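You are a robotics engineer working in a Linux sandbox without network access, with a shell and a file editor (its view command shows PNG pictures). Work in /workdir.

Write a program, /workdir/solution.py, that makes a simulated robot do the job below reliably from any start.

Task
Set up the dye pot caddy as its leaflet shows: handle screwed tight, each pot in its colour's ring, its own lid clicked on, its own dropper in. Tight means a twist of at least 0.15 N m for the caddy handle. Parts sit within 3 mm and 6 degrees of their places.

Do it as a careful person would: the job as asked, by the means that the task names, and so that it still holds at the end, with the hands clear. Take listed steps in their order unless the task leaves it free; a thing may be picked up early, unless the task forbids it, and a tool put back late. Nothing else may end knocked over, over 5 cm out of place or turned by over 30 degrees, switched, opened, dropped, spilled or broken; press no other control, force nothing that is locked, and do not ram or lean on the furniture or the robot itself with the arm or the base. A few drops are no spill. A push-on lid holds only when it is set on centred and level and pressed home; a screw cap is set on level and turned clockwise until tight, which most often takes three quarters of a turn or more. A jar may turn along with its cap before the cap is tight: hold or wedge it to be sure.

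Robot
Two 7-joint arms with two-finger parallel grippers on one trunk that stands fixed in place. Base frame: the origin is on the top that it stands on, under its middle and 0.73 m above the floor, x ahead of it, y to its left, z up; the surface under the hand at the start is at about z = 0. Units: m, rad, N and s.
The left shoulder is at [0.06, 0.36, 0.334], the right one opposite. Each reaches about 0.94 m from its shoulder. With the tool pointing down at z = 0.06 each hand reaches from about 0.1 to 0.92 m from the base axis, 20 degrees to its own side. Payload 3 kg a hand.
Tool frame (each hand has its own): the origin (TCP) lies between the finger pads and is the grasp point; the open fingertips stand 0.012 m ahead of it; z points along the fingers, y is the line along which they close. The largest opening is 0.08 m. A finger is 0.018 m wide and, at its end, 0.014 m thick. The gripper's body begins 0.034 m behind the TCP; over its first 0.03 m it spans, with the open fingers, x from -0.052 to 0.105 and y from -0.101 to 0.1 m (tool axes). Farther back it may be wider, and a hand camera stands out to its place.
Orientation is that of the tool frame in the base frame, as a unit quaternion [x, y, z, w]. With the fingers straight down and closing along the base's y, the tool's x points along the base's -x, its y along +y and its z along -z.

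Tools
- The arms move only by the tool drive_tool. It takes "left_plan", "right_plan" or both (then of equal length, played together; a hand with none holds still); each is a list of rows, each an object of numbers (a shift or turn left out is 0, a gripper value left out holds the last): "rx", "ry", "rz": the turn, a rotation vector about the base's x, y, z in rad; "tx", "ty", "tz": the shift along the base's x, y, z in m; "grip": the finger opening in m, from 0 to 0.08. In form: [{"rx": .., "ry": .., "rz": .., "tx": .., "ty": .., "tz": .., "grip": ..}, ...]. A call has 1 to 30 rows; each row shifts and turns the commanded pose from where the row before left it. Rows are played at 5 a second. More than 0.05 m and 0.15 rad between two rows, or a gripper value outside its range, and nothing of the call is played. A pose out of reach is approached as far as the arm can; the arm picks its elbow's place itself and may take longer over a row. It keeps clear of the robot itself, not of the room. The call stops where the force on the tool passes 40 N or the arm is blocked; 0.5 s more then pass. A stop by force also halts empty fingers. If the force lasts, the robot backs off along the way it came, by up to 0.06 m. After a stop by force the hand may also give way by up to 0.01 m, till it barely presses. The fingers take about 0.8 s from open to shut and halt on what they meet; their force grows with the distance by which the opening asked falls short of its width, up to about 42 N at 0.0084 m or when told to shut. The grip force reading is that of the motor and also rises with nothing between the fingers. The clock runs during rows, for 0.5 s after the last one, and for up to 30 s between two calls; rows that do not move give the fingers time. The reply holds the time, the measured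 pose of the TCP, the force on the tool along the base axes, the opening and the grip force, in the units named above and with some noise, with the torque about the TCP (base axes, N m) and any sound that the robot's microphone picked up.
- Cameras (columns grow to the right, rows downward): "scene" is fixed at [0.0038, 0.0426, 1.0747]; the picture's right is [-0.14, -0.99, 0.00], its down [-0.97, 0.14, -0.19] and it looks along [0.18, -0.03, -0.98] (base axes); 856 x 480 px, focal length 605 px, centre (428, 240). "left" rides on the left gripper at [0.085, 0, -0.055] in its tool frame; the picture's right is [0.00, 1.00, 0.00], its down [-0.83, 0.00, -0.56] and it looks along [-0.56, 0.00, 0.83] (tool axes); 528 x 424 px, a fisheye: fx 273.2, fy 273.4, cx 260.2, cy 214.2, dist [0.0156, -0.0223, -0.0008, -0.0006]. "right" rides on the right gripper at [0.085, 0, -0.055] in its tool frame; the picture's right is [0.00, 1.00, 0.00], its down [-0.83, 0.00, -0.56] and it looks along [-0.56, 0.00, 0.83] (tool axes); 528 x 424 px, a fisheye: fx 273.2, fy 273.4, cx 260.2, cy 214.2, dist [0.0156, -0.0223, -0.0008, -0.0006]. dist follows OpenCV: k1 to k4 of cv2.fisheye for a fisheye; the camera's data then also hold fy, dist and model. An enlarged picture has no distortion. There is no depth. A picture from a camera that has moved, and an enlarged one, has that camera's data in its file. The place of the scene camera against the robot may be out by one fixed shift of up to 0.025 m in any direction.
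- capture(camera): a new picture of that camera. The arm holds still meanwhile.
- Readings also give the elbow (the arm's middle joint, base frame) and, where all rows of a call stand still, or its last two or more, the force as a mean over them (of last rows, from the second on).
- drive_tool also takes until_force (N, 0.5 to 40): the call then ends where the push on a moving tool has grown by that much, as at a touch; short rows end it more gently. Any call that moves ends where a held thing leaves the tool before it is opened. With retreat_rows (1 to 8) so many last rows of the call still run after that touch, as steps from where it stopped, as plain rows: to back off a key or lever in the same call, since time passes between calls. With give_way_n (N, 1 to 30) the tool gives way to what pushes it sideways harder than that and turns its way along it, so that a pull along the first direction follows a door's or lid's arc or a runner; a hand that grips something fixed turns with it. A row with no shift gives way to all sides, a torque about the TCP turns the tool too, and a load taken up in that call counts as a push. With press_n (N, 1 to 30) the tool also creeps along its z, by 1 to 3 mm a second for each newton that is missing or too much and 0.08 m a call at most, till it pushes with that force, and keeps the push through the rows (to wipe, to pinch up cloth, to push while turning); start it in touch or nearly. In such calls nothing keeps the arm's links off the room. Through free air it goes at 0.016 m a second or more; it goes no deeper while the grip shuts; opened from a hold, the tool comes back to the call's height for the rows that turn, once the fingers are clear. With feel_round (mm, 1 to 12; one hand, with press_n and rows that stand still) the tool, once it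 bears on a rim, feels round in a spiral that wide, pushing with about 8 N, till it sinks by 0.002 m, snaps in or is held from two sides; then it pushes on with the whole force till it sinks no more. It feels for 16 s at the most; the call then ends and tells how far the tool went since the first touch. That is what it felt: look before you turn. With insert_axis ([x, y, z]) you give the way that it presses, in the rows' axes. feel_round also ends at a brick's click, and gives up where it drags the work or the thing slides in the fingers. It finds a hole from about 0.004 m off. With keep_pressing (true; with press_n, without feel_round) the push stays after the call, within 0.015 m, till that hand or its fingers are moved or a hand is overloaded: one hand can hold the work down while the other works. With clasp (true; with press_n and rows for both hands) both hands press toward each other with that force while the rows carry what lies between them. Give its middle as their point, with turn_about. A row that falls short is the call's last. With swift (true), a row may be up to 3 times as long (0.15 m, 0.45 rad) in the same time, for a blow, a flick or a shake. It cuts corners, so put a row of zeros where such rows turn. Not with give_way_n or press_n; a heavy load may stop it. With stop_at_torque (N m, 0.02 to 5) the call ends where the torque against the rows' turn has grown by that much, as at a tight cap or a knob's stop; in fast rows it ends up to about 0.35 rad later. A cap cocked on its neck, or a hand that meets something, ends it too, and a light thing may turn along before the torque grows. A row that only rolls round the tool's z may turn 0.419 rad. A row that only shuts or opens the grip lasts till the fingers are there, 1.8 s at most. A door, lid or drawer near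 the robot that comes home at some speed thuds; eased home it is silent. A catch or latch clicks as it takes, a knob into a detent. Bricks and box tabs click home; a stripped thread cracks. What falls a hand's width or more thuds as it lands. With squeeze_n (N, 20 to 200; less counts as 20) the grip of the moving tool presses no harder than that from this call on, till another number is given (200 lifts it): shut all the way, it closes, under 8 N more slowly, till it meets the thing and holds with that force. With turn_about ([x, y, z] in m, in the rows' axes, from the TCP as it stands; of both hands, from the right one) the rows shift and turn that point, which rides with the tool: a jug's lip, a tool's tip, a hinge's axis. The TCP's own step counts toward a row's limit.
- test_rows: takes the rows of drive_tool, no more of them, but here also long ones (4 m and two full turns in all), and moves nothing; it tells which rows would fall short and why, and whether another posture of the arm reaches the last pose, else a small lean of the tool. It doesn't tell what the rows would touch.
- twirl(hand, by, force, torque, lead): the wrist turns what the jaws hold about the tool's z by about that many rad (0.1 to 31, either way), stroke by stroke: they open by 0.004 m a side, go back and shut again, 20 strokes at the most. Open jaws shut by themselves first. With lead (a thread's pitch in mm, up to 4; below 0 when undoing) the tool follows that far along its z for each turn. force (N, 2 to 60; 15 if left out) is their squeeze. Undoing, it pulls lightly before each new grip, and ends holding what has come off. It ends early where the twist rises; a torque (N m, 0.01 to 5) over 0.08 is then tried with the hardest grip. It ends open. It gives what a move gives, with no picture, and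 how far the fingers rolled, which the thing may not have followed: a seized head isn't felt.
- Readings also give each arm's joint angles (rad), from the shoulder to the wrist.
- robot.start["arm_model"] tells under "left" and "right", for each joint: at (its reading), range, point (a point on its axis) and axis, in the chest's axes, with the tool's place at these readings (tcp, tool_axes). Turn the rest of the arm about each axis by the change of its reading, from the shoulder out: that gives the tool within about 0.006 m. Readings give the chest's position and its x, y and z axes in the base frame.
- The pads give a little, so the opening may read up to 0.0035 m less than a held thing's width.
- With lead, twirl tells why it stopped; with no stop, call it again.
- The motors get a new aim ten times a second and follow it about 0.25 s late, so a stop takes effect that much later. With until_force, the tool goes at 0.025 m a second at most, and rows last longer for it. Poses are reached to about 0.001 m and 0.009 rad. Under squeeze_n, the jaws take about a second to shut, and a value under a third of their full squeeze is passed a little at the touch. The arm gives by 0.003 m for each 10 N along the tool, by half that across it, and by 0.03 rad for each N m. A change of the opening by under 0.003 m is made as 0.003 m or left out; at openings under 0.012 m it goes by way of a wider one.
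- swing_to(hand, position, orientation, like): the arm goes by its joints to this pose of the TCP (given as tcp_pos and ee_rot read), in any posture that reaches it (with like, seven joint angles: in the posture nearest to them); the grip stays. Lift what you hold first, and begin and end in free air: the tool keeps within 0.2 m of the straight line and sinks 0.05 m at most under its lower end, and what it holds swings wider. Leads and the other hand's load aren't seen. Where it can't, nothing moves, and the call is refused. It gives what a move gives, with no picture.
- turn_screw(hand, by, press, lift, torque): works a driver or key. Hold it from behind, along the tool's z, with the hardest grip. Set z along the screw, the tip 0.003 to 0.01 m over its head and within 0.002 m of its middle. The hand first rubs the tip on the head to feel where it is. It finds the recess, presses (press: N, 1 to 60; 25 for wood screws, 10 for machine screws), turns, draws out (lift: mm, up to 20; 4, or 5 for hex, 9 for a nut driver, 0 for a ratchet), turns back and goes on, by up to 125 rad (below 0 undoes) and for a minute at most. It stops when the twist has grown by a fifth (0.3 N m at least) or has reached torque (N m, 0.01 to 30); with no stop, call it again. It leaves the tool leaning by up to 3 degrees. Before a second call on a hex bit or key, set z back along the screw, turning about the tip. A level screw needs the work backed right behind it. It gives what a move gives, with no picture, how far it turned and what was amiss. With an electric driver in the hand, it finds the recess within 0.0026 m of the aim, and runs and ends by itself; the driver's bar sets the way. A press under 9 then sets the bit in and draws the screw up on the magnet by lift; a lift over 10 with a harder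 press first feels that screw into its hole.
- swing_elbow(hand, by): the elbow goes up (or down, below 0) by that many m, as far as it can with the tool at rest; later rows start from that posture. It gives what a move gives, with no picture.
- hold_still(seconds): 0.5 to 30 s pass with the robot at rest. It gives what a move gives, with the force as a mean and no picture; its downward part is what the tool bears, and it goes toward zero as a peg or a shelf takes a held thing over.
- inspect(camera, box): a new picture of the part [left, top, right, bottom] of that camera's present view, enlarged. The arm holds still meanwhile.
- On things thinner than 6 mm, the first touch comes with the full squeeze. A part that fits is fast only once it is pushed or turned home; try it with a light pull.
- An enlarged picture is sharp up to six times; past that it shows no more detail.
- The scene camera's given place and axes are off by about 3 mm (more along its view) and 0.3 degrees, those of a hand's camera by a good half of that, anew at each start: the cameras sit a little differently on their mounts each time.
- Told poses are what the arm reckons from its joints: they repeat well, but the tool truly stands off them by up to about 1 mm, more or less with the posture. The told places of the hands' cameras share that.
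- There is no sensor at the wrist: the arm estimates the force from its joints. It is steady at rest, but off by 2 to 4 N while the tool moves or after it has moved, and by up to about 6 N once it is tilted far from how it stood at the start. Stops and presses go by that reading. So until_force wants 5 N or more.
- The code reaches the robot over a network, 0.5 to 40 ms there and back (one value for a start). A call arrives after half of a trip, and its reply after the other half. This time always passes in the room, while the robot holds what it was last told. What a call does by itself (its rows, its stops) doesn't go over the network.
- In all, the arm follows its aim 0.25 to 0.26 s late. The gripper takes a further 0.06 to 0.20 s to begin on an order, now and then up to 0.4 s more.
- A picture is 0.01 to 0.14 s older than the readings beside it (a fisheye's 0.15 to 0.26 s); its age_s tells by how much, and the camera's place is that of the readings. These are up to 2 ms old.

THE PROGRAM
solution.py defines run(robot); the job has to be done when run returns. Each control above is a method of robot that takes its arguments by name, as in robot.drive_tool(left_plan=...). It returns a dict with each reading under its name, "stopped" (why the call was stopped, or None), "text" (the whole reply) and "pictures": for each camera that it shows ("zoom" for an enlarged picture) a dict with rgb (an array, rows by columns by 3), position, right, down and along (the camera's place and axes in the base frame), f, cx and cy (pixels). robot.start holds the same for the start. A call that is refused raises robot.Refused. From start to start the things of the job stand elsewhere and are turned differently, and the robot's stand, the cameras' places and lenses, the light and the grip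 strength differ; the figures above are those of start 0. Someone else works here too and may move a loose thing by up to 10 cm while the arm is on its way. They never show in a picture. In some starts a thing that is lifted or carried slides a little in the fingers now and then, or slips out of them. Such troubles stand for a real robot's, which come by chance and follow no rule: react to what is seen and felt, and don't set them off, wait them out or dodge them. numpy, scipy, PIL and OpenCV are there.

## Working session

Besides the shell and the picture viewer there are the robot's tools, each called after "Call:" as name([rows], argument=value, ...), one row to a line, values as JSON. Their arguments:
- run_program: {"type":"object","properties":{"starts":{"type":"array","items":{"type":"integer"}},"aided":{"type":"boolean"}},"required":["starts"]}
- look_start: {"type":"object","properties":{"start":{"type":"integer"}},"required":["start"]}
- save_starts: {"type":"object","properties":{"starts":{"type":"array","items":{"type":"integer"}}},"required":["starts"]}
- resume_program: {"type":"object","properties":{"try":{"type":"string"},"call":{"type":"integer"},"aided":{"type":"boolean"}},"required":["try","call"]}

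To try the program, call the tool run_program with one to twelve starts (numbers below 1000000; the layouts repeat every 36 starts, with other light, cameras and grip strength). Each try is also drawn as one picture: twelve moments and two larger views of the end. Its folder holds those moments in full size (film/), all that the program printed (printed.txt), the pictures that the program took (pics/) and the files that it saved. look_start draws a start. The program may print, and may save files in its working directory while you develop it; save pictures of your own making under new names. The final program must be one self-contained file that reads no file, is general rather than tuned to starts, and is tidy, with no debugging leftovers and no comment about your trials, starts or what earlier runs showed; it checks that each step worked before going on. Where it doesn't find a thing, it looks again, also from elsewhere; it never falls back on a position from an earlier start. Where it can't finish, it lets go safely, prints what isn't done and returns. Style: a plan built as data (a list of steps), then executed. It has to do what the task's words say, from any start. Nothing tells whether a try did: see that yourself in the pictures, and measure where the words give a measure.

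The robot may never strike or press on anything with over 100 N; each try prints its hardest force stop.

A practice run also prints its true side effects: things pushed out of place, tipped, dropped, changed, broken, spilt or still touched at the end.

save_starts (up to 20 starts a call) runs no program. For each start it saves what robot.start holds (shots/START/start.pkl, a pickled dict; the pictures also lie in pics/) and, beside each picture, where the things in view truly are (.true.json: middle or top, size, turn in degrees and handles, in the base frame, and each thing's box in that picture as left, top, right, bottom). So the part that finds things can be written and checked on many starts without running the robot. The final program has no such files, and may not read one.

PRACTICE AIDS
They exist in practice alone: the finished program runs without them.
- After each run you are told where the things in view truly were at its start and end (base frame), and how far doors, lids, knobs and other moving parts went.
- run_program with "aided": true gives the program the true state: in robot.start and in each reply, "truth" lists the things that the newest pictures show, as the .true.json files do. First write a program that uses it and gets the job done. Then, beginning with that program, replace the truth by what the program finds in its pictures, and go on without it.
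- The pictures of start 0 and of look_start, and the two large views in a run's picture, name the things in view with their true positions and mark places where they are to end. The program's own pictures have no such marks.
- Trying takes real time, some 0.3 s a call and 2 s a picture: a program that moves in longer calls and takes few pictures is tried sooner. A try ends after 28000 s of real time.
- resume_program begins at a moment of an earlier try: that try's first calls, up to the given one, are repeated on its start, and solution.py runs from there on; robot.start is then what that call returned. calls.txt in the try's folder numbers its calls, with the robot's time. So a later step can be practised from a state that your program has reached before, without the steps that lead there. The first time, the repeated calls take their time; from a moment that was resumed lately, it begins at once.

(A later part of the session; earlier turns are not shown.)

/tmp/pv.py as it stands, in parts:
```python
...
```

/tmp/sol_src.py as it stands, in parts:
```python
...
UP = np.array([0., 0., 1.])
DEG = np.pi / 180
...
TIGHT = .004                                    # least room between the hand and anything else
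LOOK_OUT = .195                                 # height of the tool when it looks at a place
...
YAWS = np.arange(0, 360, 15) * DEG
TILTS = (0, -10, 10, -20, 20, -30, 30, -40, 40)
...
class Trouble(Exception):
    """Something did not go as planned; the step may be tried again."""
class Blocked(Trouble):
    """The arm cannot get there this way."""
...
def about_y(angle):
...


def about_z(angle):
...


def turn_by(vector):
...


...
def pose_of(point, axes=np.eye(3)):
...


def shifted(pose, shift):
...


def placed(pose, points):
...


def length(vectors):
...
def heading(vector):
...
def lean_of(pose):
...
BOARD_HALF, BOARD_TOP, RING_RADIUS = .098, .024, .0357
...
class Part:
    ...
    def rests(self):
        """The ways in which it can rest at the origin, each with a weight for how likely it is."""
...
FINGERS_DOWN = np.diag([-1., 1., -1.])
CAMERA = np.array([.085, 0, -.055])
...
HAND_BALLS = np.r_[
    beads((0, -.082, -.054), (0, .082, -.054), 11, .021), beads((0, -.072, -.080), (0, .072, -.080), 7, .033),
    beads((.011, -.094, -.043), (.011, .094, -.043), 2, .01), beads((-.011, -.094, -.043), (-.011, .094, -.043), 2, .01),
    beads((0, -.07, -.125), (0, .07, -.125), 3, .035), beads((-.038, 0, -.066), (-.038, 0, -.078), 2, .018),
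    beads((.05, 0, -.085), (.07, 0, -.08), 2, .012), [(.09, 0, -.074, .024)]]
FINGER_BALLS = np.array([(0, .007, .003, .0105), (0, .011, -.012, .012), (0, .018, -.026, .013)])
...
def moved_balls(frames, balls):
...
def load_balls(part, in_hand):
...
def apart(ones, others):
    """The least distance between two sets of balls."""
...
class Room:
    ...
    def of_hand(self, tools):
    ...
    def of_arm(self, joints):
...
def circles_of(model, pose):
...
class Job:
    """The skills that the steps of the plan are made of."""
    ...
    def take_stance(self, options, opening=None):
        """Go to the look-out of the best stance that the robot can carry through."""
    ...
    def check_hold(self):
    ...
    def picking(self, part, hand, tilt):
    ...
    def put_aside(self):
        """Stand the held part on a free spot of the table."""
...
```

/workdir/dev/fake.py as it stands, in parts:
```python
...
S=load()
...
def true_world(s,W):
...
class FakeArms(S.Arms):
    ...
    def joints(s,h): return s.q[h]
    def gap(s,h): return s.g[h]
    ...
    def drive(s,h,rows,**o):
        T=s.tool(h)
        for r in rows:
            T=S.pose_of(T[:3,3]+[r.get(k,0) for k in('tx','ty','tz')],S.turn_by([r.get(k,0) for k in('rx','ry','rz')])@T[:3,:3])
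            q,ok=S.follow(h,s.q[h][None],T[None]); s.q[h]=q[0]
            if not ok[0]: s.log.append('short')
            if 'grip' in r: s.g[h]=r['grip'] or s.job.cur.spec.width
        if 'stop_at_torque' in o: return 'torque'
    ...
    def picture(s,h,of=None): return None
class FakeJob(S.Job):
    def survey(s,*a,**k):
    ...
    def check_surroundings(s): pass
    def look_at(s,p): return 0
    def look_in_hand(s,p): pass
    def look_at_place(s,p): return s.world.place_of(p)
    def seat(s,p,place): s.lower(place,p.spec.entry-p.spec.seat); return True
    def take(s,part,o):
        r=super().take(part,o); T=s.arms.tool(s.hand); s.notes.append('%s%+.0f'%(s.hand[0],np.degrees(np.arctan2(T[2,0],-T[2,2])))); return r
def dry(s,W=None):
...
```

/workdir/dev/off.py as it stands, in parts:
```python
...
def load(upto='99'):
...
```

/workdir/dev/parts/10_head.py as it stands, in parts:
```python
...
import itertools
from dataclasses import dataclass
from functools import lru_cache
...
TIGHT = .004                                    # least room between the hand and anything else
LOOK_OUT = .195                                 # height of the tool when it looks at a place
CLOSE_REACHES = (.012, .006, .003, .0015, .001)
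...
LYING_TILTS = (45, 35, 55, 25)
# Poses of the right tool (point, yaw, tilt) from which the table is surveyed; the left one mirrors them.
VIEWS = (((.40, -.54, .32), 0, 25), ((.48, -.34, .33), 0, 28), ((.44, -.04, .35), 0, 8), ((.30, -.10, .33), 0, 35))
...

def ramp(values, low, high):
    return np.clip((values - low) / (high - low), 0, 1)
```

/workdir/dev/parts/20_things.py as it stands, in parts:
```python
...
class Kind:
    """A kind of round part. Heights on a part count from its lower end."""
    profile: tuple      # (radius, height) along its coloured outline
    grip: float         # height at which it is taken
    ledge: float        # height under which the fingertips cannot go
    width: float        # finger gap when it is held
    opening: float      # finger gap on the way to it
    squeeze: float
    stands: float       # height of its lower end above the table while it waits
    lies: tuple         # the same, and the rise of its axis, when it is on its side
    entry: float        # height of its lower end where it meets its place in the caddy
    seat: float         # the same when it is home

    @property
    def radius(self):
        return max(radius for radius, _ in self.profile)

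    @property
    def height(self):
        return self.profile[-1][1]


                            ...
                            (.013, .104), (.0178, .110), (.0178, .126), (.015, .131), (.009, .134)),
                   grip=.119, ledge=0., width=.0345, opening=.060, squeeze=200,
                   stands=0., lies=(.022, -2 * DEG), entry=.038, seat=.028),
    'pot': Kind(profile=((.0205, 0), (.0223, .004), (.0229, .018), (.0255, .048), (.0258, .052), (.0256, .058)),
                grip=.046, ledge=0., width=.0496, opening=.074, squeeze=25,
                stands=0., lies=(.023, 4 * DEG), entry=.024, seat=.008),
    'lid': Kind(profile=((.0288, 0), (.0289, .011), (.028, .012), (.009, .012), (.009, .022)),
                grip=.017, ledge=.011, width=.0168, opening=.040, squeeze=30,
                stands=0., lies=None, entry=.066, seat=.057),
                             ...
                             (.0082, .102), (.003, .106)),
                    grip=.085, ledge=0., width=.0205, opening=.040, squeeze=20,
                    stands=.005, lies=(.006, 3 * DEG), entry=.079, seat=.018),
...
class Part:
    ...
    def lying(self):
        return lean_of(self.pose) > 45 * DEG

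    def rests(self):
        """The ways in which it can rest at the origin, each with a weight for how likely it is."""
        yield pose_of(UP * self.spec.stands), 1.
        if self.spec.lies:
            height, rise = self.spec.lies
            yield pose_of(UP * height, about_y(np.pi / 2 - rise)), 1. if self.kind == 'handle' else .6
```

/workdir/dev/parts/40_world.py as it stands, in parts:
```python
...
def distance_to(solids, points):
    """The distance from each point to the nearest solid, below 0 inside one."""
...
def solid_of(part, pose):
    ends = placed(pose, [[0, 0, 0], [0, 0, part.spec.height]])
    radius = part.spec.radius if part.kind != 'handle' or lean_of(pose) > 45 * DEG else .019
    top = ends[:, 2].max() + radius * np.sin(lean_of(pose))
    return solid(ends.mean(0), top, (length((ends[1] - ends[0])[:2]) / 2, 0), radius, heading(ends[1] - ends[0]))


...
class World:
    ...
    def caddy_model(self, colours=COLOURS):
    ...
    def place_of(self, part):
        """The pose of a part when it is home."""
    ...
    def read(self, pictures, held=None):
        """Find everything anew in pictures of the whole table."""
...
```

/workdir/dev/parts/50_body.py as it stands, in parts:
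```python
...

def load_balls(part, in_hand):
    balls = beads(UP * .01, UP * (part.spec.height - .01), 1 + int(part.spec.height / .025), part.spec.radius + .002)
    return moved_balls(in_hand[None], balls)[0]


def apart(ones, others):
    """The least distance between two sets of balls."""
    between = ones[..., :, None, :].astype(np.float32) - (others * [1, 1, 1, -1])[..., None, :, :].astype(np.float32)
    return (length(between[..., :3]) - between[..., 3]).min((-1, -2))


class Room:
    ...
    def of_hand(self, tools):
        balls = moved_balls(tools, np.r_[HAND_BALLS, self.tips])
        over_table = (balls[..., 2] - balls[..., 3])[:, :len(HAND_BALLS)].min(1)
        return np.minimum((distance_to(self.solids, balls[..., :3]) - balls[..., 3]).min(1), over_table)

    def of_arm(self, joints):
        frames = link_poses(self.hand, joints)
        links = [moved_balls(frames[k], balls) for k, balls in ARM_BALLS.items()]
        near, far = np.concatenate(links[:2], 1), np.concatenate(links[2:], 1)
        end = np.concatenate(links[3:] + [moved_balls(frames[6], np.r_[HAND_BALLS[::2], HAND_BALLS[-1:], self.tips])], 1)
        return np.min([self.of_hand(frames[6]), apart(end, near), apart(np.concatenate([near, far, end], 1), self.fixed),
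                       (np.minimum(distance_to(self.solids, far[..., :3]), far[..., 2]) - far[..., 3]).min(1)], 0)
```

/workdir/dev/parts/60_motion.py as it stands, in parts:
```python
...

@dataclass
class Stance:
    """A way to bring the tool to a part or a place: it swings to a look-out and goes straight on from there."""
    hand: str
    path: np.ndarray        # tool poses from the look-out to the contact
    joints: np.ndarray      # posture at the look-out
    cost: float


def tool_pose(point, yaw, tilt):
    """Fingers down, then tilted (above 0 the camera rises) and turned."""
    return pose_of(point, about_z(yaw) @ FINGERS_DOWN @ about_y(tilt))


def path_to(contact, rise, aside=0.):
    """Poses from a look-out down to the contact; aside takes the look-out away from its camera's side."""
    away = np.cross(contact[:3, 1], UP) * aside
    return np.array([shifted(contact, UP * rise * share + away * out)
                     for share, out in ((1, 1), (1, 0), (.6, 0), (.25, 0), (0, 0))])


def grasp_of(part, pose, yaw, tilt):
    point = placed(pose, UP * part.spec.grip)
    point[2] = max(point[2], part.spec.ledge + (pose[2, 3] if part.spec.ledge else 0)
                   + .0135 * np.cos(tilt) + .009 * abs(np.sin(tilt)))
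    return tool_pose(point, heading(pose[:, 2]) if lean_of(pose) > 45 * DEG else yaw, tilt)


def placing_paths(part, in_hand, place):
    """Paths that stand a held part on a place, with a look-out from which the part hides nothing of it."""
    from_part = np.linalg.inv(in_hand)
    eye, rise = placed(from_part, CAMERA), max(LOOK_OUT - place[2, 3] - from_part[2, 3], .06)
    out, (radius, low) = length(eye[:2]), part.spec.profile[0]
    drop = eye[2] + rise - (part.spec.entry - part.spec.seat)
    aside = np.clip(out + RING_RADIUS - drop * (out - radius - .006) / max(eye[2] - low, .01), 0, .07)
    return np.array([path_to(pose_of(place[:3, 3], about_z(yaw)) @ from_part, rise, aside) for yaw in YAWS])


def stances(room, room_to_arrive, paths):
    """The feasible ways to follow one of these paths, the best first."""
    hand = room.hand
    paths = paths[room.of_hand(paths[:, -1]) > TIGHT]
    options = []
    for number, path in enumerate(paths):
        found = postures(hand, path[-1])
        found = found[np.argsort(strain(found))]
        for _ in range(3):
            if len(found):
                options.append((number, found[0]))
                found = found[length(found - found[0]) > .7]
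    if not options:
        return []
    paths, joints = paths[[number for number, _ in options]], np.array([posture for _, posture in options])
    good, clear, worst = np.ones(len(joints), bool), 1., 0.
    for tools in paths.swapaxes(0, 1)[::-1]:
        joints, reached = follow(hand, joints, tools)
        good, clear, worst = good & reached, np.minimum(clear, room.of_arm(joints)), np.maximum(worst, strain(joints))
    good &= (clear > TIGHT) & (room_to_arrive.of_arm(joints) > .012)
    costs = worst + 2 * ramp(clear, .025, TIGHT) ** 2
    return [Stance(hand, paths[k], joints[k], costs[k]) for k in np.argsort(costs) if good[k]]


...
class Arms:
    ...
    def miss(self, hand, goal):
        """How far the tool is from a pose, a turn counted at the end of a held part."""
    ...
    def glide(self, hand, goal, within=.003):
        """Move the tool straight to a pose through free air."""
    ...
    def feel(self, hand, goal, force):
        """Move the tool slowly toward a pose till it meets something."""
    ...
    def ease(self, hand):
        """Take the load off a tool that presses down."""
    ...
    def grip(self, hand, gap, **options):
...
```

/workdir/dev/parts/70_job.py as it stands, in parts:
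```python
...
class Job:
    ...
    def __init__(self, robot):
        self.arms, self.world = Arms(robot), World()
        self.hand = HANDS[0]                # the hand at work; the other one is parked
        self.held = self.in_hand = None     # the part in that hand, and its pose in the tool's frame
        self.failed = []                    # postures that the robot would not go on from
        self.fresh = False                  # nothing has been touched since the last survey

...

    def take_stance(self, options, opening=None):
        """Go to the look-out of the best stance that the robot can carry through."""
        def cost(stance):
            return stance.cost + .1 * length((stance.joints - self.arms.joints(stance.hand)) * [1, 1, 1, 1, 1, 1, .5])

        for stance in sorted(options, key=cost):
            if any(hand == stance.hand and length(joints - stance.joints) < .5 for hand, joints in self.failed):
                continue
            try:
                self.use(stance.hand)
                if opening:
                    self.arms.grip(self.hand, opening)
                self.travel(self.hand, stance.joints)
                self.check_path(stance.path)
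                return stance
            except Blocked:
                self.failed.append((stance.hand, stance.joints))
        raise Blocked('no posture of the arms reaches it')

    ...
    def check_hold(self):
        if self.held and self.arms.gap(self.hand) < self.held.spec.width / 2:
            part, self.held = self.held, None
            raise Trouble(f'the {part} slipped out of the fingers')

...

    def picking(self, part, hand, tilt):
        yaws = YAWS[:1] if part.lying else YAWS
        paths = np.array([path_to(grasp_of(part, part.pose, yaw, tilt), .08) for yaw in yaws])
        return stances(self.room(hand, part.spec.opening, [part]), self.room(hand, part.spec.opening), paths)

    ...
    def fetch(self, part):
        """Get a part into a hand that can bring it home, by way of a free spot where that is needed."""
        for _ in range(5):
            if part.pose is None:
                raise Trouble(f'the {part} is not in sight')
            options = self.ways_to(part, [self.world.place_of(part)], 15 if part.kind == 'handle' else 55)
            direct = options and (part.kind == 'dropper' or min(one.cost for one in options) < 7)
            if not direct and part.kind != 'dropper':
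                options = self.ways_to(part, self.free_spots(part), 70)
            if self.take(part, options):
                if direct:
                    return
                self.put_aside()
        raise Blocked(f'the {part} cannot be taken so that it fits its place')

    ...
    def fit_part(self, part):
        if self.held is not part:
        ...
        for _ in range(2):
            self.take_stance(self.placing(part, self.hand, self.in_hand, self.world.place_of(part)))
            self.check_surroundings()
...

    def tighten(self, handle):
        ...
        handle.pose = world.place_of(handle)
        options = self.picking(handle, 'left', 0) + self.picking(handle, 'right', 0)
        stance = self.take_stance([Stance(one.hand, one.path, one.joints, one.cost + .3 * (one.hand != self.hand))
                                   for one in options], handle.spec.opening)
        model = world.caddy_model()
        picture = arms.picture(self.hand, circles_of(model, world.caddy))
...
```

```bash
cd /workdir && python - <<'EOF'
def sub(p,a,b,new):
    s=open(p).read(); i=s.index(a); j=s.index(b,i) if b else len(s); open(p,'w').write(s[:i]+new+s[j:])
def rep(p,a,new,n=1):
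    s=open(p).read(); assert a in s,(p,a); open(p,'w').write(s.replace(a,new))
H,T,B,M,J=['dev/parts/%s.py'%n for n in('10_head','20_things','50_body','60_motion','70_job')]
sub(H,"TILTS = ","# Poses of the right",'''TILTS = np.array([0, -10, 10, -20, 20, -30, 30, -40, 40]) * DEG
LYING_TILTS = np.array([45, 35, 25, 12, 0, -12, -25]) * DEG
ROLLS = np.array([0, -15, 15, -30, 30]) * DEG
''')
rep(T,'''    @property
    def height(self):
        return self.profile[-1][1]
''','''    @property
    def height(self):
        return self.profile[-1][1]

    def radius_at(self, height):
        return np.interp(height, *np.array(self.profile).T[::-1])
''')
sub(B,"def load_balls","def apart",'''def load_balls(part, in_hand):
    spec = part.spec
    heights = np.linspace(.01, spec.height - .01, 1 + int(spec.height / .014))
    radii = [max(spec.radius_at(height + np.array([-.01, 0, .01]))) for height in heights]
    return np.c_[placed(in_hand, np.outer(heights, UP)), radii]


''')
sub(B,"        balls = moved_balls(tools, np.r_[HAND_BALLS, self.tips])","    def of_arm",'''        balls = moved_balls(tools, np.r_[self.tips, HAND_BALLS])
        over_table = (balls[..., 2] - balls[..., 3])[:, 2 * len(FINGER_BALLS):].min(1)
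        return np.minimum((distance_to(self.solids, balls[..., :3]) - balls[..., 3]).min(1), over_table)

''')
sub(M,"@dataclass\nclass Stance","def stances(",'''@dataclass
class Grasp:
    """A way to hold a part as it rests."""
    tools: np.ndarray       # tool poses that hold it alike, at different angles round its axis
    opening: float
    width: float
    penalty: float


@dataclass
class Stance:
    """A way to bring the tool to a part or a place: it swings to a look-out and goes straight on from there."""
    hand: str
    path: np.ndarray        # tool poses from the look-out to the contact
    joints: np.ndarray      # posture at the look-out
    cost: float
    grasp: Grasp = None


def tool_pose(point, yaw, tilt):
    """Fingers down, then tilted (above 0 the camera rises) and turned."""
    return pose_of(point, about_z(yaw) @ FINGERS_DOWN @ about_y(tilt))


def kept_above(tool, level, opening):
    """The tool drawn back till its open fingertips clear a level."""
    lowest = tool[2, 3] - np.abs(tool[2, :3]) @ [.009, opening / 2 + .01, .012]
    back = UP if abs(tool[2, 1]) < .01 else tool[:3, 2] / tool[2, 2]
    return shifted(tool, back * max(level + .0015 - lowest, 0))


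def grasps(part):
    """The ways to hold a part, the best first: from above if it stands, across its axis if it lies."""
    spec, pose, found = part.spec, part.pose, []
    if not part.lying:
        point, ledge = placed(pose, UP * spec.grip), pose[2, 3] + spec.ledge
        for tilt in TILTS:
            tools = [kept_above(tool_pose(point, yaw, tilt), ledge, spec.opening) for yaw in YAWS]
            found.append(Grasp(np.array(tools), spec.opening, spec.width, 2.5 * abs(tilt)))
        return found
    for height, side, tilt in itertools.product((spec.grip, *spec.lying_grips), (1, -1), LYING_TILTS):
        width, axis = spec.width + 2 * (spec.radius_at(height) - spec.radius_at(spec.grip)), pose[:3, 2] * [1, 1, 0]
        level = tool_pose(placed(pose, UP * height), heading(side * axis), tilt)
        tools = [kept_above(pose_of(level[:3, 3], turn_by(axis * roll) @ level[:3, :3]), 0, width + .018)
                 for roll in ROLLS]
        tools = [tool for tool in tools if length(tool[:3, 3] - level[:3, 3]) < .0075]
        if tools and apart(HAND_BALLS, load_balls(part, np.linalg.inv(level) @ pose)) > .002:
            found.append(Grasp(np.array(tools), width + .018, width, 1.5 * (LYING_TILTS[0] - side * tilt)))
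    return sorted(found, key=lambda grasp: grasp.penalty)


def path_to(contact, way, aside=0.):
    """Poses from a look-out to the contact; aside takes the look-out away from its camera's side."""
    away = np.cross(contact[:3, 1], UP) * aside
    return np.array([shifted(contact, way * share + away * out)
                     for share, out in ((1, 1), (1, 0), (.55, 0), (.25, 0), (0, 0))])


def placing_paths(part, in_hand, place):
    """Paths that set a held part on a place, with a look-out from which the part hides nothing of it."""
    contact = place @ np.linalg.inv(in_hand)
    eye, rise = placed(contact, CAMERA) - place[:3, 3], max(LOOK_OUT - contact[2, 3], .06)
    out, (radius, low) = length(eye[:2]), part.spec.profile[0]
    drop = eye[2] + rise - (part.spec.entry - part.spec.seat)
    aside = np.clip(out + RING_RADIUS - drop * (out - radius - .006) / max(eye[2] - low, .01), 0, .07)
    spins = [pose_of(place[:3, 3], about_z(yaw)) @ pose_of(-place[:3, 3]) for yaw in YAWS]
    return np.array([path_to(spin @ contact, UP * rise, aside) for spin in spins[:1 if lies(place) else None]])


''')
rep(H,'''def ramp(''','''def lies(pose):
    return lean_of(pose) > 45 * DEG


def ramp(''')
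rep(T,"return lean_of(self.pose) > 45 * DEG","return lies(self.pose)")
rep('dev/parts/40_world.py',"or lean_of(pose) > 45 * DEG else","or lies(pose) else")
rep(T,"    lies: tuple         # the same, and the rise of its axis, when it is on its side\n","    on_side: tuple      # the same, and the rise of its axis, when it lies\n")
rep(T,"    seat: float         # the same when it is home\n","    seat: float         # the same when it is home\n    lying_grips: tuple = ()\n")
rep(T,"lies=","on_side="); rep(T,"self.spec.lies","self.spec.on_side")
rep(T,"entry=.038, seat=.028)","entry=.038, seat=.028, lying_grips=(.08, .05))")
rep(M,'''    paths = paths[room.of_hand(paths[:, -1]) > TIGHT]
''','''    paths = paths[room.of_hand(paths[:, -1]) > TIGHT]
''')
sub(J,"    def picking(","    def seat(",'''    def picking(self, part, hand, grasp):
        paths = []
        for tool in grasp.tools:
            if abs(tool[2, 1]) < .01:
                paths.append(path_to(tool, UP * APPROACH))
            if tool[2, 2] > -.99 and (part.kind != 'dropper' or part.lying):
                paths.append(path_to(tool, -APPROACH * tool[:3, 2]))
        paths, solids = np.array(paths), self.world.solids([part])
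        if part.kind != 'dropper':
            balls = load_balls(part, part.pose)
            ways = paths[:, :-1, None, :3, 3] - paths[:, -1:, None, :3, 3]
            paths = paths[(distance_to(solids, balls[:, :3] + ways) - balls[:, 3]).min((1, 2))
                          > min((distance_to(solids, balls[:, :3]) - balls[:, 3]).min() - .001, TIGHT)]
        return stances(self.room(hand, grasp.opening, [part]), self.room(hand, grasp.opening), paths)

    def placing(self, part, hand, grasp, in_hand, place):
        below = [one for one in self.world.parts if one.home and one.colour == part.colour]
        return stances(self.room(hand, grasp.opening, [part] + below),
                       self.room(hand, grasp.width, [part], (part, in_hand)), placing_paths(part, in_hand, place))

    def free_spots(self, part):
        """Places on the table to stand a part on for a while, the roomiest first."""
        points = np.array([(x, y, .01) for x in np.arange(.22, .56, .02) for y in np.arange(-.46, .47, .02)])
        room = distance_to(self.world.solids([part]), points)
        worth = np.minimum(room, .13) - .15 * length((points - [.38, 0, 0]) * [1, .3, 0])
        spots = []
        for point, free in zip(points[np.argsort(-worth)], room[np.argsort(-worth)]):
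            if free > .05 and all(length(point[:2] - spot[:2, 3]) > .09 for spot in spots):
                spots.append(pose_of(point * [1, 1, 0]))
        return spots[:6]

    def better_lies(self, part, spots):
        """Poses on free spots from which a lying part, laid there, could be stood up."""
        pose, found = part.pose, []
        middle = placed(pose, UP * part.spec.height / 2) * [1, 1, 0]
        for spot, yaw in itertools.product(spots, YAWS[::3]):
            part.pose = spot @ pose_of(0, about_z(yaw)) @ shifted(pose, -middle)
            balls = load_balls(part, part.pose)
            if (len(found) < 4 and (distance_to(self.world.solids([part]), balls[:, :3]) - balls[:, 3]).min() > .02
                    and self.ways_to(part, spots, 70 * DEG, enough=1)):
                found.append(part.pose)
        part.pose = pose
        return found

    def ways_to(self, part, places, steepest=np.pi, enough=np.inf):
        """Stances for taking a part so that it can then be set on one of these places."""
        found = []
        for grasp, hand in itertools.product(grasps(part), HANDS):
            if len(found) >= enough or grasp.penalty > min([one.cost for one in found], default=np.inf):
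                break
            if (np.linalg.inv(grasp.tools[0]) @ part.pose)[2, 2] > -np.cos(steepest):
                continue
            picks = self.picking(part, hand, grasp)
            if part.lying:
                picks = [pick for pick in picks if np.allclose(pick.path[-1], picks[0].path[-1])]
            ends = (self.placing(part, hand, grasp, np.linalg.inv(picks[0].path[-1]) @ part.pose, place)
                    for place in places if picks)
            for end in itertools.islice(filter(None, ends), 1):
                extra = grasp.penalty + end[0].cost + .3 * (hand != self.hand)
                found += [replace(pick, cost=pick.cost + extra, grasp=grasp) for pick in picks]
        return found

    def next_move(self, part):
        """The part to take next on this part's way home, the stances for it, and the places it may then go to."""
        home = [self.world.place_of(part)]
        options = self.ways_to(part, home, part.spec.steepest)
        if options:
            return part, options, home
        spots = self.free_spots(part) if part.kind != 'dropper' else []
        options = self.ways_to(part, spots, 70 * DEG)
        if options:
            return part, options, spots
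        if part.lying:
            places = self.better_lies(part, spots)
            options = self.ways_to(part, places)
            if options:
                return part, options, places
        middle = placed(part.pose, UP * part.spec.height / 2)
        others = [one for one in self.world.parts
                  if one.kind in ('pot', 'lid') and one is not part and not one.home and one.pose is not None]
        for other in sorted(others, key=lambda one: distance_to([solid_of(one, one.pose)], middle + UP * .05)):
            spots = [spot for spot in self.free_spots(other) if length(spot[:3, 3] - middle) > .2]
            options = self.ways_to(other, spots, 70 * DEG) if length(other.pose[:3, 3] - middle) < .18 else []
            if options:
                return other, options, spots
        raise Blocked(f'the {part} cannot be taken so that it fits its place')

    # Handling

    def take(self, part, options):
        """Pick a part up. Gives False, with empty hands, if it lies otherwise than was thought."""
        arms, before = self.arms, part.pose
        stance = self.take_stance(options)
        self.check_surroundings()
        if self.look_at(part) > .015:
            return False
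        moved, point = part.pose @ np.linalg.inv(before), stance.path[-1, :3, 3]
        path = pose_of(placed(moved, point), about_z(heading(moved[:, 0]))) @ pose_of(-point) @ stance.path
        self.fresh = False
        self.glide(path[2], .001)
        for _ in range(2):
            if arms.miss(self.hand, path[-1]) > .003:
                arms.feel(self.hand, path[-1], 9)
        if arms.miss(self.hand, path[-1]) > .003:
            raise Trouble(f'the fingers met something on the way to the {part}')
        self.glide(path[-1], .001)
        in_hand = np.linalg.inv(arms.tool(self.hand)) @ part.pose
        arms.grip(self.hand, 0, squeeze_n=part.spec.squeeze)
        if abs(arms.gap(self.hand) - stance.grasp.width) > .004:
            arms.grip(self.hand, stance.grasp.opening)
            raise Trouble(f'the fingers did not close on the {part}')
        in_hand[1, 3] -= placed(in_hand, UP * np.linalg.inv(in_hand)[2, 3])[1]
        self.held, self.grasp, self.in_hand, part.pose = part, stance.grasp, in_hand, None
        self.glide(path[0])
        self.look_in_hand(arms.picture(self.hand, circles_of(part.model, arms.tool(self.hand) @ in_hand)))
        return True

    def tool_for(self, place):
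        """The tool's pose, turned no more than needed, that sets the held part on a place."""
        now = self.arms.tool(self.hand) @ self.in_hand
        across = np.cross(now[:3, 2], place[:3, 2])
        turn = turn_by(across / np.sinc(np.arctan2(length(across), now[:3, 2] @ place[:3, 2]) / np.pi))
        return pose_of(place[:3, 3], turn @ now[:3, :3]) @ np.linalg.inv(self.in_hand)

    def height_over(self, place):
        return (self.arms.tool(self.hand) @ self.in_hand)[2, 3] - place[2, 3]

    def lower(self, place, entry):
        """Bring the held part over a place, then down by feel."""
        goal = self.tool_for(place)
        self.glide(shifted(goal, UP * self.height_over(place)), .01)
        self.glide(shifted(goal, UP * (entry + .008)), .0005)
        self.arms.feel(self.hand, shifted(goal, UP * -.005), 7)
        self.check_hold()

    def let_go(self):
        """Open the fingers and rise off the part."""
        self.held = None
        self.arms.ease(self.hand)
        tool = self.arms.tool(self.hand)
        self.arms.grip(self.hand, self.grasp.opening)
        self.glide(shifted(tool, APPROACH * (UP if tool[2, 2] < -np.cos(42 * DEG) and abs(tool[2, 1]) < .1 else -tool[:3, 2])))

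    def put_down(self, places):
        """Set the held part on one of these places on the table."""
        part = self.held
        for place in places:
            options = self.placing(part, self.hand, self.grasp, self.in_hand, place)
            if options:
                self.take_stance(options)
                self.check_surroundings()
                self.look_in_hand(self.arms.picture(self.hand, circles_of(part.model, self.arms.tool(self.hand) @ self.in_hand)))
                self.lower(place, .004)
                if self.height_over(place) > .004:
                    self.arms.feel(self.hand, shifted(self.tool_for(place), UP * -.005), 9)
                part.pose = place
                return self.let_go()
        raise Blocked(f'there is no room to put the {part} down')

    def fetch(self, part):
        """Get a part into a hand that can bring it home, by way of free spots where that is needed."""
        for _ in range(7):
            if part.pose is None:
                raise Trouble(f'the {part} is not in sight')
            taken, options, places = self.next_move(part)
            if self.take(taken, options):
                if np.allclose(places[0], self.world.place_of(part)):
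                    return
                self.put_down(places)
        raise Blocked(f'the {part} cannot be taken so that it fits its place')

''')
rep(J,"def take_stance(self, options, opening=None):","def take_stance(self, options):")
rep(J,'''                if opening:
                    self.arms.grip(self.hand, opening)''','''                if stance.grasp:
                    self.arms.grip(self.hand, stance.grasp.opening)''')
rep(J,"self.arms.gap(self.hand) < self.held.spec.width / 2","self.arms.gap(self.hand) < self.grasp.width / 2")
rep(J,"self.held = self.in_hand = None     # the part in that hand, and its pose in the tool's frame","self.held = self.grasp = None       # the part in that hand, and how it is held\n        self.in_hand = None                 # its pose in the tool's frame")
rep(J,"self.placing(part, self.hand, self.in_hand, self.world.place_of(part))","self.placing(part, self.hand, self.grasp, self.in_hand, self.world.place_of(part))")
sub(J,"        options = self.picking(handle, 'left', 0)","        model = world.caddy_model()",'''        grasp = grasps(handle)[0]
        stance = self.take_stance([replace(one, cost=one.cost + .3 * (hand != self.hand), grasp=grasp)
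                                   for hand in HANDS for one in self.picking(handle, hand, grasp)])
''')
rep(J,"            self.put_aside()\n        self.survey()","            self.put_down(self.free_spots(self.held))\n        self.survey()")
rep(H,"import dataclass","import dataclass, replace")
rep(H,"LOOK_OUT =","APPROACH = .08                                  # length of the straight way to a part\nLOOK_OUT =")
rep(T,"    squeeze: float\n","    squeeze: float\n    steepest: float     # greatest angle between the fingers and its axis when it is put home\n")
rep(T,"squeeze=200,","squeeze=200, steepest=12 * DEG,"); rep(T,"squeeze=25,","squeeze=25, steepest=48 * DEG,"); rep(T,"squeeze=30,","squeeze=30, steepest=22 * DEG,"); rep(T,"squeeze=20,","squeeze=20, steepest=70 * DEG,")
rep('dev/fake.py',"s.job.cur.spec.width","s.job.last.width")
rep('dev/fake.py',"    def take(s,part,o):","    def take_stance(s,o):\n        r=super().take_stance(o); s.last=r.grasp or s.last; return r\n    def take(s,part,o):")
rep('dev/fake.py',"s.notes.append('%s%+.0f'%(s.hand[0],np.degrees(np.arctan2(T[2,0],-T[2,2]))))","s.notes.append(('' if part is s.cur else part.kind+':')+'%s%+.0f'%(s.hand[0],np.degrees(np.arctan2(T[2,0],-T[2,2])))+('R%.0f'%np.degrees(np.arcsin(T[2,1])) if abs(T[2,1])>.05 else ''))")
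EOF
sed -i 's/    paths = paths\[room.of_hand(paths\[:, -1\]) > TIGHT\]/    paths = paths[room.of_hand(paths[:, -1]) > TIGHT] if len(paths) else paths/' dev/parts/60_motion.py
export OMP_NUM_THREADS=1 OPENBLAS_NUM_THREADS=1 && (timeout 570 python dev/fake.py $(seq 0 17) > /tmp/a.txt 2>&1 & timeout 570 python dev/fake.py $(seq 18 35) > /tmp/b.txt 2>&1; wait); cat /tmp/a.txt /tmp/b.txt | sed 's/no posture of the arms reaches it/X/g; s/cannot be taken so that it fits its place/Y/g; s/[+-]0\b//g'
```

```text
0 l+35,l r+10 l+10 l+10 l+10 r-20 l-10 l-10 r-20 r-10 l+10 l-10 l-10 | swings 74 short 4 way 84 t 26
1 r+35R-15,r r-10 r-10 r+10 r+10 l-10 r l+10 r-10 r+10 r+10 r+10 r | swings 65 short 0 way 55 t 28
2 r+35,r+10 r+10 r-10 l-10 l+10 r-10 r+10 r-10 l-10 l+10 l+10 l+10 l | swings 65 short 0 way 59 t 25
3 l+0R-30,l-25,l r+10 r+10 l+10 l-20 l l-10 l-30,l+10 l-10 l+10 l+10 l+10 l-10 | swings 74 short 0 way 68 t 24
4 l-25,l l+10 [yellow pot [ 0.46 .45]: the yellow pot Y] l+10 l-10 r-20 [yellow lid [ 0.41 .07]: X] r+10 ? l+10 l l+10 l-10 | swings 66 short 11 way 52 t 62
5 r+35R-15,r+10 r+10 r+10 r+10 l-20 r-20 r+10 r+10 r-10 r-10 l+10 l+10 l-10 | swings 62 short 0 way 65 t 19
6 r+35R-15,r l-20 l-10 r-10 r+10 r-10 r r+10 r+10 r-10 l+10 l-10 l-10 | swings 60 short 0 way 55 t 21
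7 r+45,r r+10 r+10 r-10 l-20 [red lid [ 0.21 .39]: X] l+10 r-10 r+10 r-10 r-10 r-10 l-10 | swings 63 short 0 way 53 t 22
8 r+35,r r-30 r-10 r+10 r-10 r+10 r r+10 r-10 r-10 l+10 l l | swings 60 short 0 way 48 t 22
9 r+35,r r-10 r-10 r-10 r+10 l-10 l+10 l-10 r-10 l+10 l+10 l-10 l | swings 66 short 0 way 55 t 19
10 r+0R-30,r-25R15,r r+10 l-10 r+40 l+10 r-10 r-20 r l+20 l+10 l+10 r+40 l+20 | swings 82 short 0 way 75 t 31
11 r+35R-15,l l-10 r-10 l-20 l+10 l-10 r-10 [green lid [ 0.21 .44]: X] l-10 l+10 l+10 l+10 l-10 | swings 68 short 0 way 64 t 24
12 pot:r+10,r+45,l r+10 r+10 r-10 r-10 r+10 r-10 r+20 r-20 r-10 r-10 r-10 r-10 | swings 64 short 0 way 51 t 23
13 r+35R-15,r l-10 l-10 r+10 l-10 l-10 l-10 r-10 r-10 r-10 l+10 l+10 l+20 | swings 71 short 0 way 65 t 21
14 r+25R15,r+35,l l-10 r-10 r-10 l+10 r-20 l-10 r+10 l-10 l+10 l+10 l+10 l-10 | swings 74 short 0 way 75 t 23
15 r+35,r r+10 r-20 l-20 l+20 l-10 l-10 l+10,r+10 r r-10 r-10 r+10 l+20 | swings 76 short 4 way 63 t 24
16 r+0R15,l-25R-15,l r-10 l-10 l-10 l-10 l+10 l-10 l-10 l-10 l+10 l+10 l-10 l-10 | swings 68 short 0 way 62 t 21
17 r+25,l l-10 r+10 r-10 r+10 r-10 r-10 l-10 [blue lid [0.23 0.34]: X] l+30 l+10 r-10 r | swings 62 short 0 way 59 t 21
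18 r+12,r-25R15,r l-10 l-10 l+10 r-10 r-10 l-10 l+10 l-20 l+10 l+10 l+10 l-10 | swings 67 short 0 way 61 t 25
19 l+25,l l+10 l+10 r+10 l-20 r-20 l+40,l+10 r l+10 l+10 l+10 l+10 l | swings 79 short 0 way 77 t 30
20 r+35R-15,r r+10 l+10 r-20 l-30 r-10 l-10 l+10 l-10 l+10 l+10 l+10 l | swings 70 short 0 way 69 t 23
21 r+25,r l-10 r-10 r+40 r-10 l+10 l+10 r-20 r-10 l+10 l+10 l-10 l+20 | swings 75 short 0 way 70 t 19
22 r-25R15,l l-10 r+10 r+10 r-10 l-10 r-10 r-10 l-20 l-10 l+10 l+10 l-10 | swings 68 short 0 way 63 t 22
23 l-25R15,l r-10 l-10 r-10 r+10 r-10 r-10 r-10 r-10 l+10 l+10 l+10 l | swings 70 short 0 way 66 t 21
24 [handle [0.46 0.02]: the handle Y] r-10 l+10 r+20 l+10 l-10 l+10 l l-10 l+10 l+10 l+10 l | swings 69 short 4 way 63 t 40
25 r+45,r-10 r+10 l-20 l+10 l-10 l-10 r-10 l-10 l-10 l+10 l-10 l+10 l-10 | swings 65 short 0 way 57 t 21
26 r-25R15,r+35,r l+10 l-10 l-10 l-10 r-10 r-20 r-20 l-10 l+10 l+10 r+10 r | swings 75 short 0 way 68 t 20
27 l+35,l l+10 r-10 r+10 l+10 l-10 l-10 r+10 l+10 l+10 l+10 l+10 l | swings 71 short 0 way 62 t 24
28 r-25,l l-10 r+10 r+10 l+10 r-10 l-20 l-10 l+10 l+10 l+10 l+10 l | swings 71 short 0 way 63 t 19
29 r-25R-15,r l-10 r-10 r-20 r-10 [red lid [ 0.22 .33]: the red lid Y] l-20 l r r-10 r-10 r+10 r-10 | swings 67 short 0 way 60 t 19
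30 r+45,r l-10 r-30 r-10 r-10 r-10 r-10 l-20 l+10 l+10 l+10 r-10 r-10 | swings 67 short 0 way 62 t 20
31 r-25,r l-20 l+10 l+10 ? r-20 r-20 r-10 l-20 l-10 l+10 l+10 l | swings 65 short 0 way 56 t 17
32 l+35,r+10 r-10 r+10 r+10 r-10 l+20 l-10 l-10 r-20 l+10 l+10 l+10 l-10 | swings 69 short 0 way 61 t 19
33 l-12R-15,r+45,r r+10 r-10 r+10 r-10 l-10 l-10 r-20 r+10 l+10 l+10 l l | swings 72 short 0 way 61 t 21
34 r+45,r r+10 r-10 r+10 r+20 r-10 r-10 r+10 l+10 l-10 l-10 l+10 l | swings 59 short 0 way 49 t 20
35 r+35,r r-10 [yellow pot [ 0.62 .23]: X] r-10 r+10 r-20 l-10 r-10 l-10 l+10 l+10 l-10 l-10 | swings 63 short 0 way 58 t 18
```

```bash
cd /workdir && cat > /tmp/d1.py <<'EOF'
import sys; sys.path.insert(0,'dev')
from fake import *
import traceback
ts=S.Job.take_stance; tr=S.Job.travel
def take_stance(s,o):
    try: return ts(s,o)
    except S.Trouble as e:
        print('   take_stance failed: options',len(o),'held',s.held,'q',s.arms.joints(s.hand).round(2),s.hand); raise
def travel(s,h,g):
    try: return tr(s,h,g)
    except S.Trouble as e:
        room=s.room(h,s.arms.gap(h),load=(s.held,s.in_hand) if s.held and h==s.hand else None,parked=False)
        print('     travel',h,e,'from',s.arms.joints(h).round(2),'to',g.round(2),'clear',room.of_arm(np.array([s.arms.joints(h),g])).round(3)); raise
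S.Job.take_stance=take_stance; S.Job.travel=travel
for s in map(int,sys.argv[1:]): dry(s)
EOF
export OMP_NUM_THREADS=1 OPENBLAS_NUM_THREADS=1; (python /tmp/d1.py 4 7 11 > /tmp/a.txt 2>&1 & python /tmp/d1.py 17 24 35 > /tmp/b.txt 2>&1; wait); cat /tmp/a.txt /tmp/b.txt | cut -c1-260 | awk '!s[substr($0,1,90)]++'
cat > /tmp/d2.py <<'EOF'
import sys; sys.path.insert(0,'dev')
from fake import *
s=0; start=pickle.load(open(f'/workdir/shots/{s}/start.pkl','rb'))
class R: pass
R.start=start; job=FakeJob(R); job.arms=FakeArms(start); W=job.world; true_world(s,W); W.handle.home=True
for part in W.parts[1:3]+W.parts[5:7]+W.parts[9:11]:
    print(part,part.pose[:2,3],W.place_of(part)[:2,3])
    for g in S.grasps(part)[:3]:
        o=[]
        for h in S.HANDS:
            p=job.picking(part,h,g); e=job.placing(part,h,g,np.linalg.inv(g.tools[0])@part.pose,W.place_of(part))
            o.append((len(p),round(p[0].cost,2) if p else None,len(e),round(e[0].cost,2) if e else None))
        print('   ',round(g.penalty,2),[tuple(map(str,x)) for x in o])
EOF
python /tmp/d2.py
```

```text
     travel right there is no clear way for the arm from [ 0.88 -0.21  0.71  2.84  2.6  -0.35 -1.52] to [-1.1  -0.3   0.    2.    0.    1.44  0.  ] clear [0.017 0.231]
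   take_stance failed: options 644 held None q [ 0.88 -0.21  0.71  2.84  2.6  -0.35 -1.52] right
4 l-25,l+0 l+10 [yellow pot [ 0.46 -0.45]: the yellow pot cannot be taken so that it fits its place] l+10 l-10 r-20 [yellow lid [ 0.41 -0.07]: no posture of the arms reaches it] r+10 ? l+10 l+0 l+10 l-10 | swings 66 short 11 way 52 t 63
     travel right there is no clear way for the arm from [-1.1  -0.3   0.    2.    0.    1.44  0.  ] to [ 0.96  0.24 -1.34  2.83 -2.68 -0.48 -0.57] clear [0.231 0.019]
   take_stance failed: options 2 held None q [-1.1  -0.3   0.    2.    0.    1.44  0.  ] right
7 r+45,r+0 r+10 r+10 r-10 l-20 [red lid [ 0.21 -0.39]: no posture of the arms reaches it] l+10 r-10 r+10 r-10 r-10 r-10 l-10 | swings 63 short 0 way 53 t 23
     travel right there is no clear way for the arm from [ 0.37 -0.09  0.16  2.72  0.39  0.5  -1.62] to [-2.03  0.42  1.53  2.84  2.5  -0.5  -1.71] clear [0.038 0.02 ]
   take_stance failed: options 7 held None q [ 0.37 -0.09  0.16  2.72  0.39  0.5  -1.62] right
11 r+35R-15,l-0 l-10 r-10 l-20 l+10 l-10 r-10 [green lid [ 0.21 -0.44]: no posture of the arms reaches it] l-10 l+10 l+10 l+10 l-10 | swings 68 short 0 way 64 t 27
     travel left there is no clear way for the arm from [ 0.55 -0.43  0.8   2.96  0.91  0.5  -1.31] to [-1.33  0.4   1.55  2.85  2.54 -0.5  -1.81] clear [0.032 0.015]
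   take_stance failed: options 1 held None q [ 0.55 -0.43  0.8   2.96  0.91  0.5  -1.31] left
17 r+25,l-0 l-10 r+10 r-10 r+10 r-10 r-10 l-10 [blue lid [0.23 0.34]: no posture of the arms reaches it] l+30 l+10 r-10 r-0 | swings 62 short 0 way 59 t 25
24 [handle [0.46 0.02]: the handle cannot be taken so that it fits its place] r-10 l+10 r+20 l+10 l-10 l+10 l+0 l-10 l+10 l+10 l+10 l+0 | swings 69 short 4 way 63 t 40
     travel right there is no clear way for the arm from [-0.27  0.38  0.48  2.29  0.34  0.3  -1.2 ] to [ 2.17 -0.5  -0.87  2.78  2.28 -0.48 -2.45] clear [0.028 0.035]
   take_stance failed: options 1 held yellow pot q [-0.27  0.38  0.48  2.29  0.34  0.3  -1.2 ] right
     travel right there is no clear way for the arm from [ 0.72 -0.07  0.55  2.81 -0.37  0.31 -1.81] to [-1.1  -0.3   0.    2.    0.    1.44  0.  ] clear [0.026 0.231]
35 r+35,r-0 r-10 [yellow pot [ 0.62 -0.23]: no posture of the arms reaches it] r-10 r+10 r-20 l-10 r-10 l-10 l+10 l+10 l-10 l-10 | swings 63 short 0 way 58 t 21
red pot [0.174 0.129] [ 0.38781022 -0.22111926]
    0.0 [('1', '2.82', '12', '1.59'), ('69', '0.13', '12', '1.68')]
    0.44 [('17', '2.13', '20', '0.54'), ('124', '0.12', '21', '0.5')]
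    0.44 [('2', '2.32', '6', '0.56'), ('142', '0.12', '5', '0.49')]
yellow pot [ 0.158 -0.164] [ 0.27888074 -0.20581022]
    0.0 [('67', '0.13', '8', '1.62'), ('30', '2.86', '0', 'None')]
    0.44 [('100', '0.13', '13', '0.58'), ('25', '2.1', '0', 'None')]
    0.44 [('117', '0.15', '6', '0.53'), ('13', '2.03', '0', 'None')]
red lid [0.111 0.024] [ 0.38781022 -0.22111926]
    0.0 [('0', 'None', '12', '0.97'), ('0', 'None', '12', '1.08')]
    0.44 [('0', 'None', '20', '0.33'), ('0', 'None', '21', '0.29')]
    0.44 [('0', 'None', '6', '0.48'), ('0', 'None', '5', '0.41')]
yellow lid [0.236 0.373] [ 0.27888074 -0.20581022]
    0.0 [('0', 'None', '8', '1.0'), ('0', 'None', '0', 'None')]
    0.44 [('24', '2.56', '16', '0.38'), ('0', 'None', '0', 'None')]
    0.44 [('13', '2.71', '0', 'None'), ('0', 'None', '0', 'None')]
red dropper [0.339 0.177] [ 0.38781022 -0.22111926]
    0.0 [('41', '0.49', '29', '0.87'), ('40', '0.09', '30', '0.99')]
    0.44 [('36', '0.62', '30', '0.24'), ('42', '0.09', '33', '0.24')]
    0.44 [('38', '0.28', '33', '0.23'), ('43', '0.19', '30', '0.31')]
yellow dropper [0.354 0.223] [ 0.27888074 -0.20581022]
    0.0 [('42', '0.59', '27', '0.9'), ('39', '0.12', '0', 'None')]
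    0.44 [('34', '0.66', '28', '0.29'), ('39', '0.16', '3', '2.6')]
    0.44 [('34', '0.52', '32', '0.2'), ('41', '0.29', '3', '2.71')]
```

```bash
cd /workdir && cat > /tmp/d3.py <<'EOF'
import sys; sys.path.insert(0,'dev')
from fake import *
# feasibility of placing in every ring for each kind and tilt (handle home, the other rings filled as at that stage's end)
for s in map(int,sys.argv[1:]):
    start=pickle.load(open(f'/workdir/shots/{s}/start.pkl','rb'))
    class R: pass
    R.start=start; job=FakeJob(R); job.arms=FakeArms(start); W=job.world; true_world(s,W); W.handle.home=True
    for kind in ('pot','lid','dropper'):
        for p in W.parts:
            if p.kind==kind: p.home=True; p.pose=S.pose_of([.4,0,0])
        for c in S.COLOURS:
            part=W.part(kind,c); part.home=False; o=[]; best=9
            for g in S.grasps(part)[:7]:
                e=[job.placing(part,h,g,np.linalg.inv(g.tools[0])@part.pose,W.place_of(part)) for h in S.HANDS]
                o.append('/'.join('%.1f'%x[0].cost if x else '-' for x in e)); best=min([best]+[x[0].cost for x in e if x])
                if best<1.3 and len(o)<=5: break
            else: print(s,part,W.place_of(part)[:2,3].round(2),*o,flush=True)
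            part.home=True
EOF
export OMP_NUM_THREADS=1 OPENBLAS_NUM_THREADS=1; (python /tmp/d3.py $(seq 0 17) > /tmp/a.txt 2>&1 & python /tmp/d3.py $(seq 18 35) > /tmp/b.txt 2>&1; wait); cat /tmp/a.txt /tmp/b.txt; python /tmp/pv.py 4 17 24 35
```

```text
4 yellow pot [ 0.14 -0.02] -/- -/- -/- -/- -/- -/- -/-
10 green pot [0.2 0.2] -/2.0 -/- -/- -/- -/- -/- -/-
10 green lid [0.2 0.2] -/2.0 -/- -/- -/- -/- -/2.1 -/2.0
```

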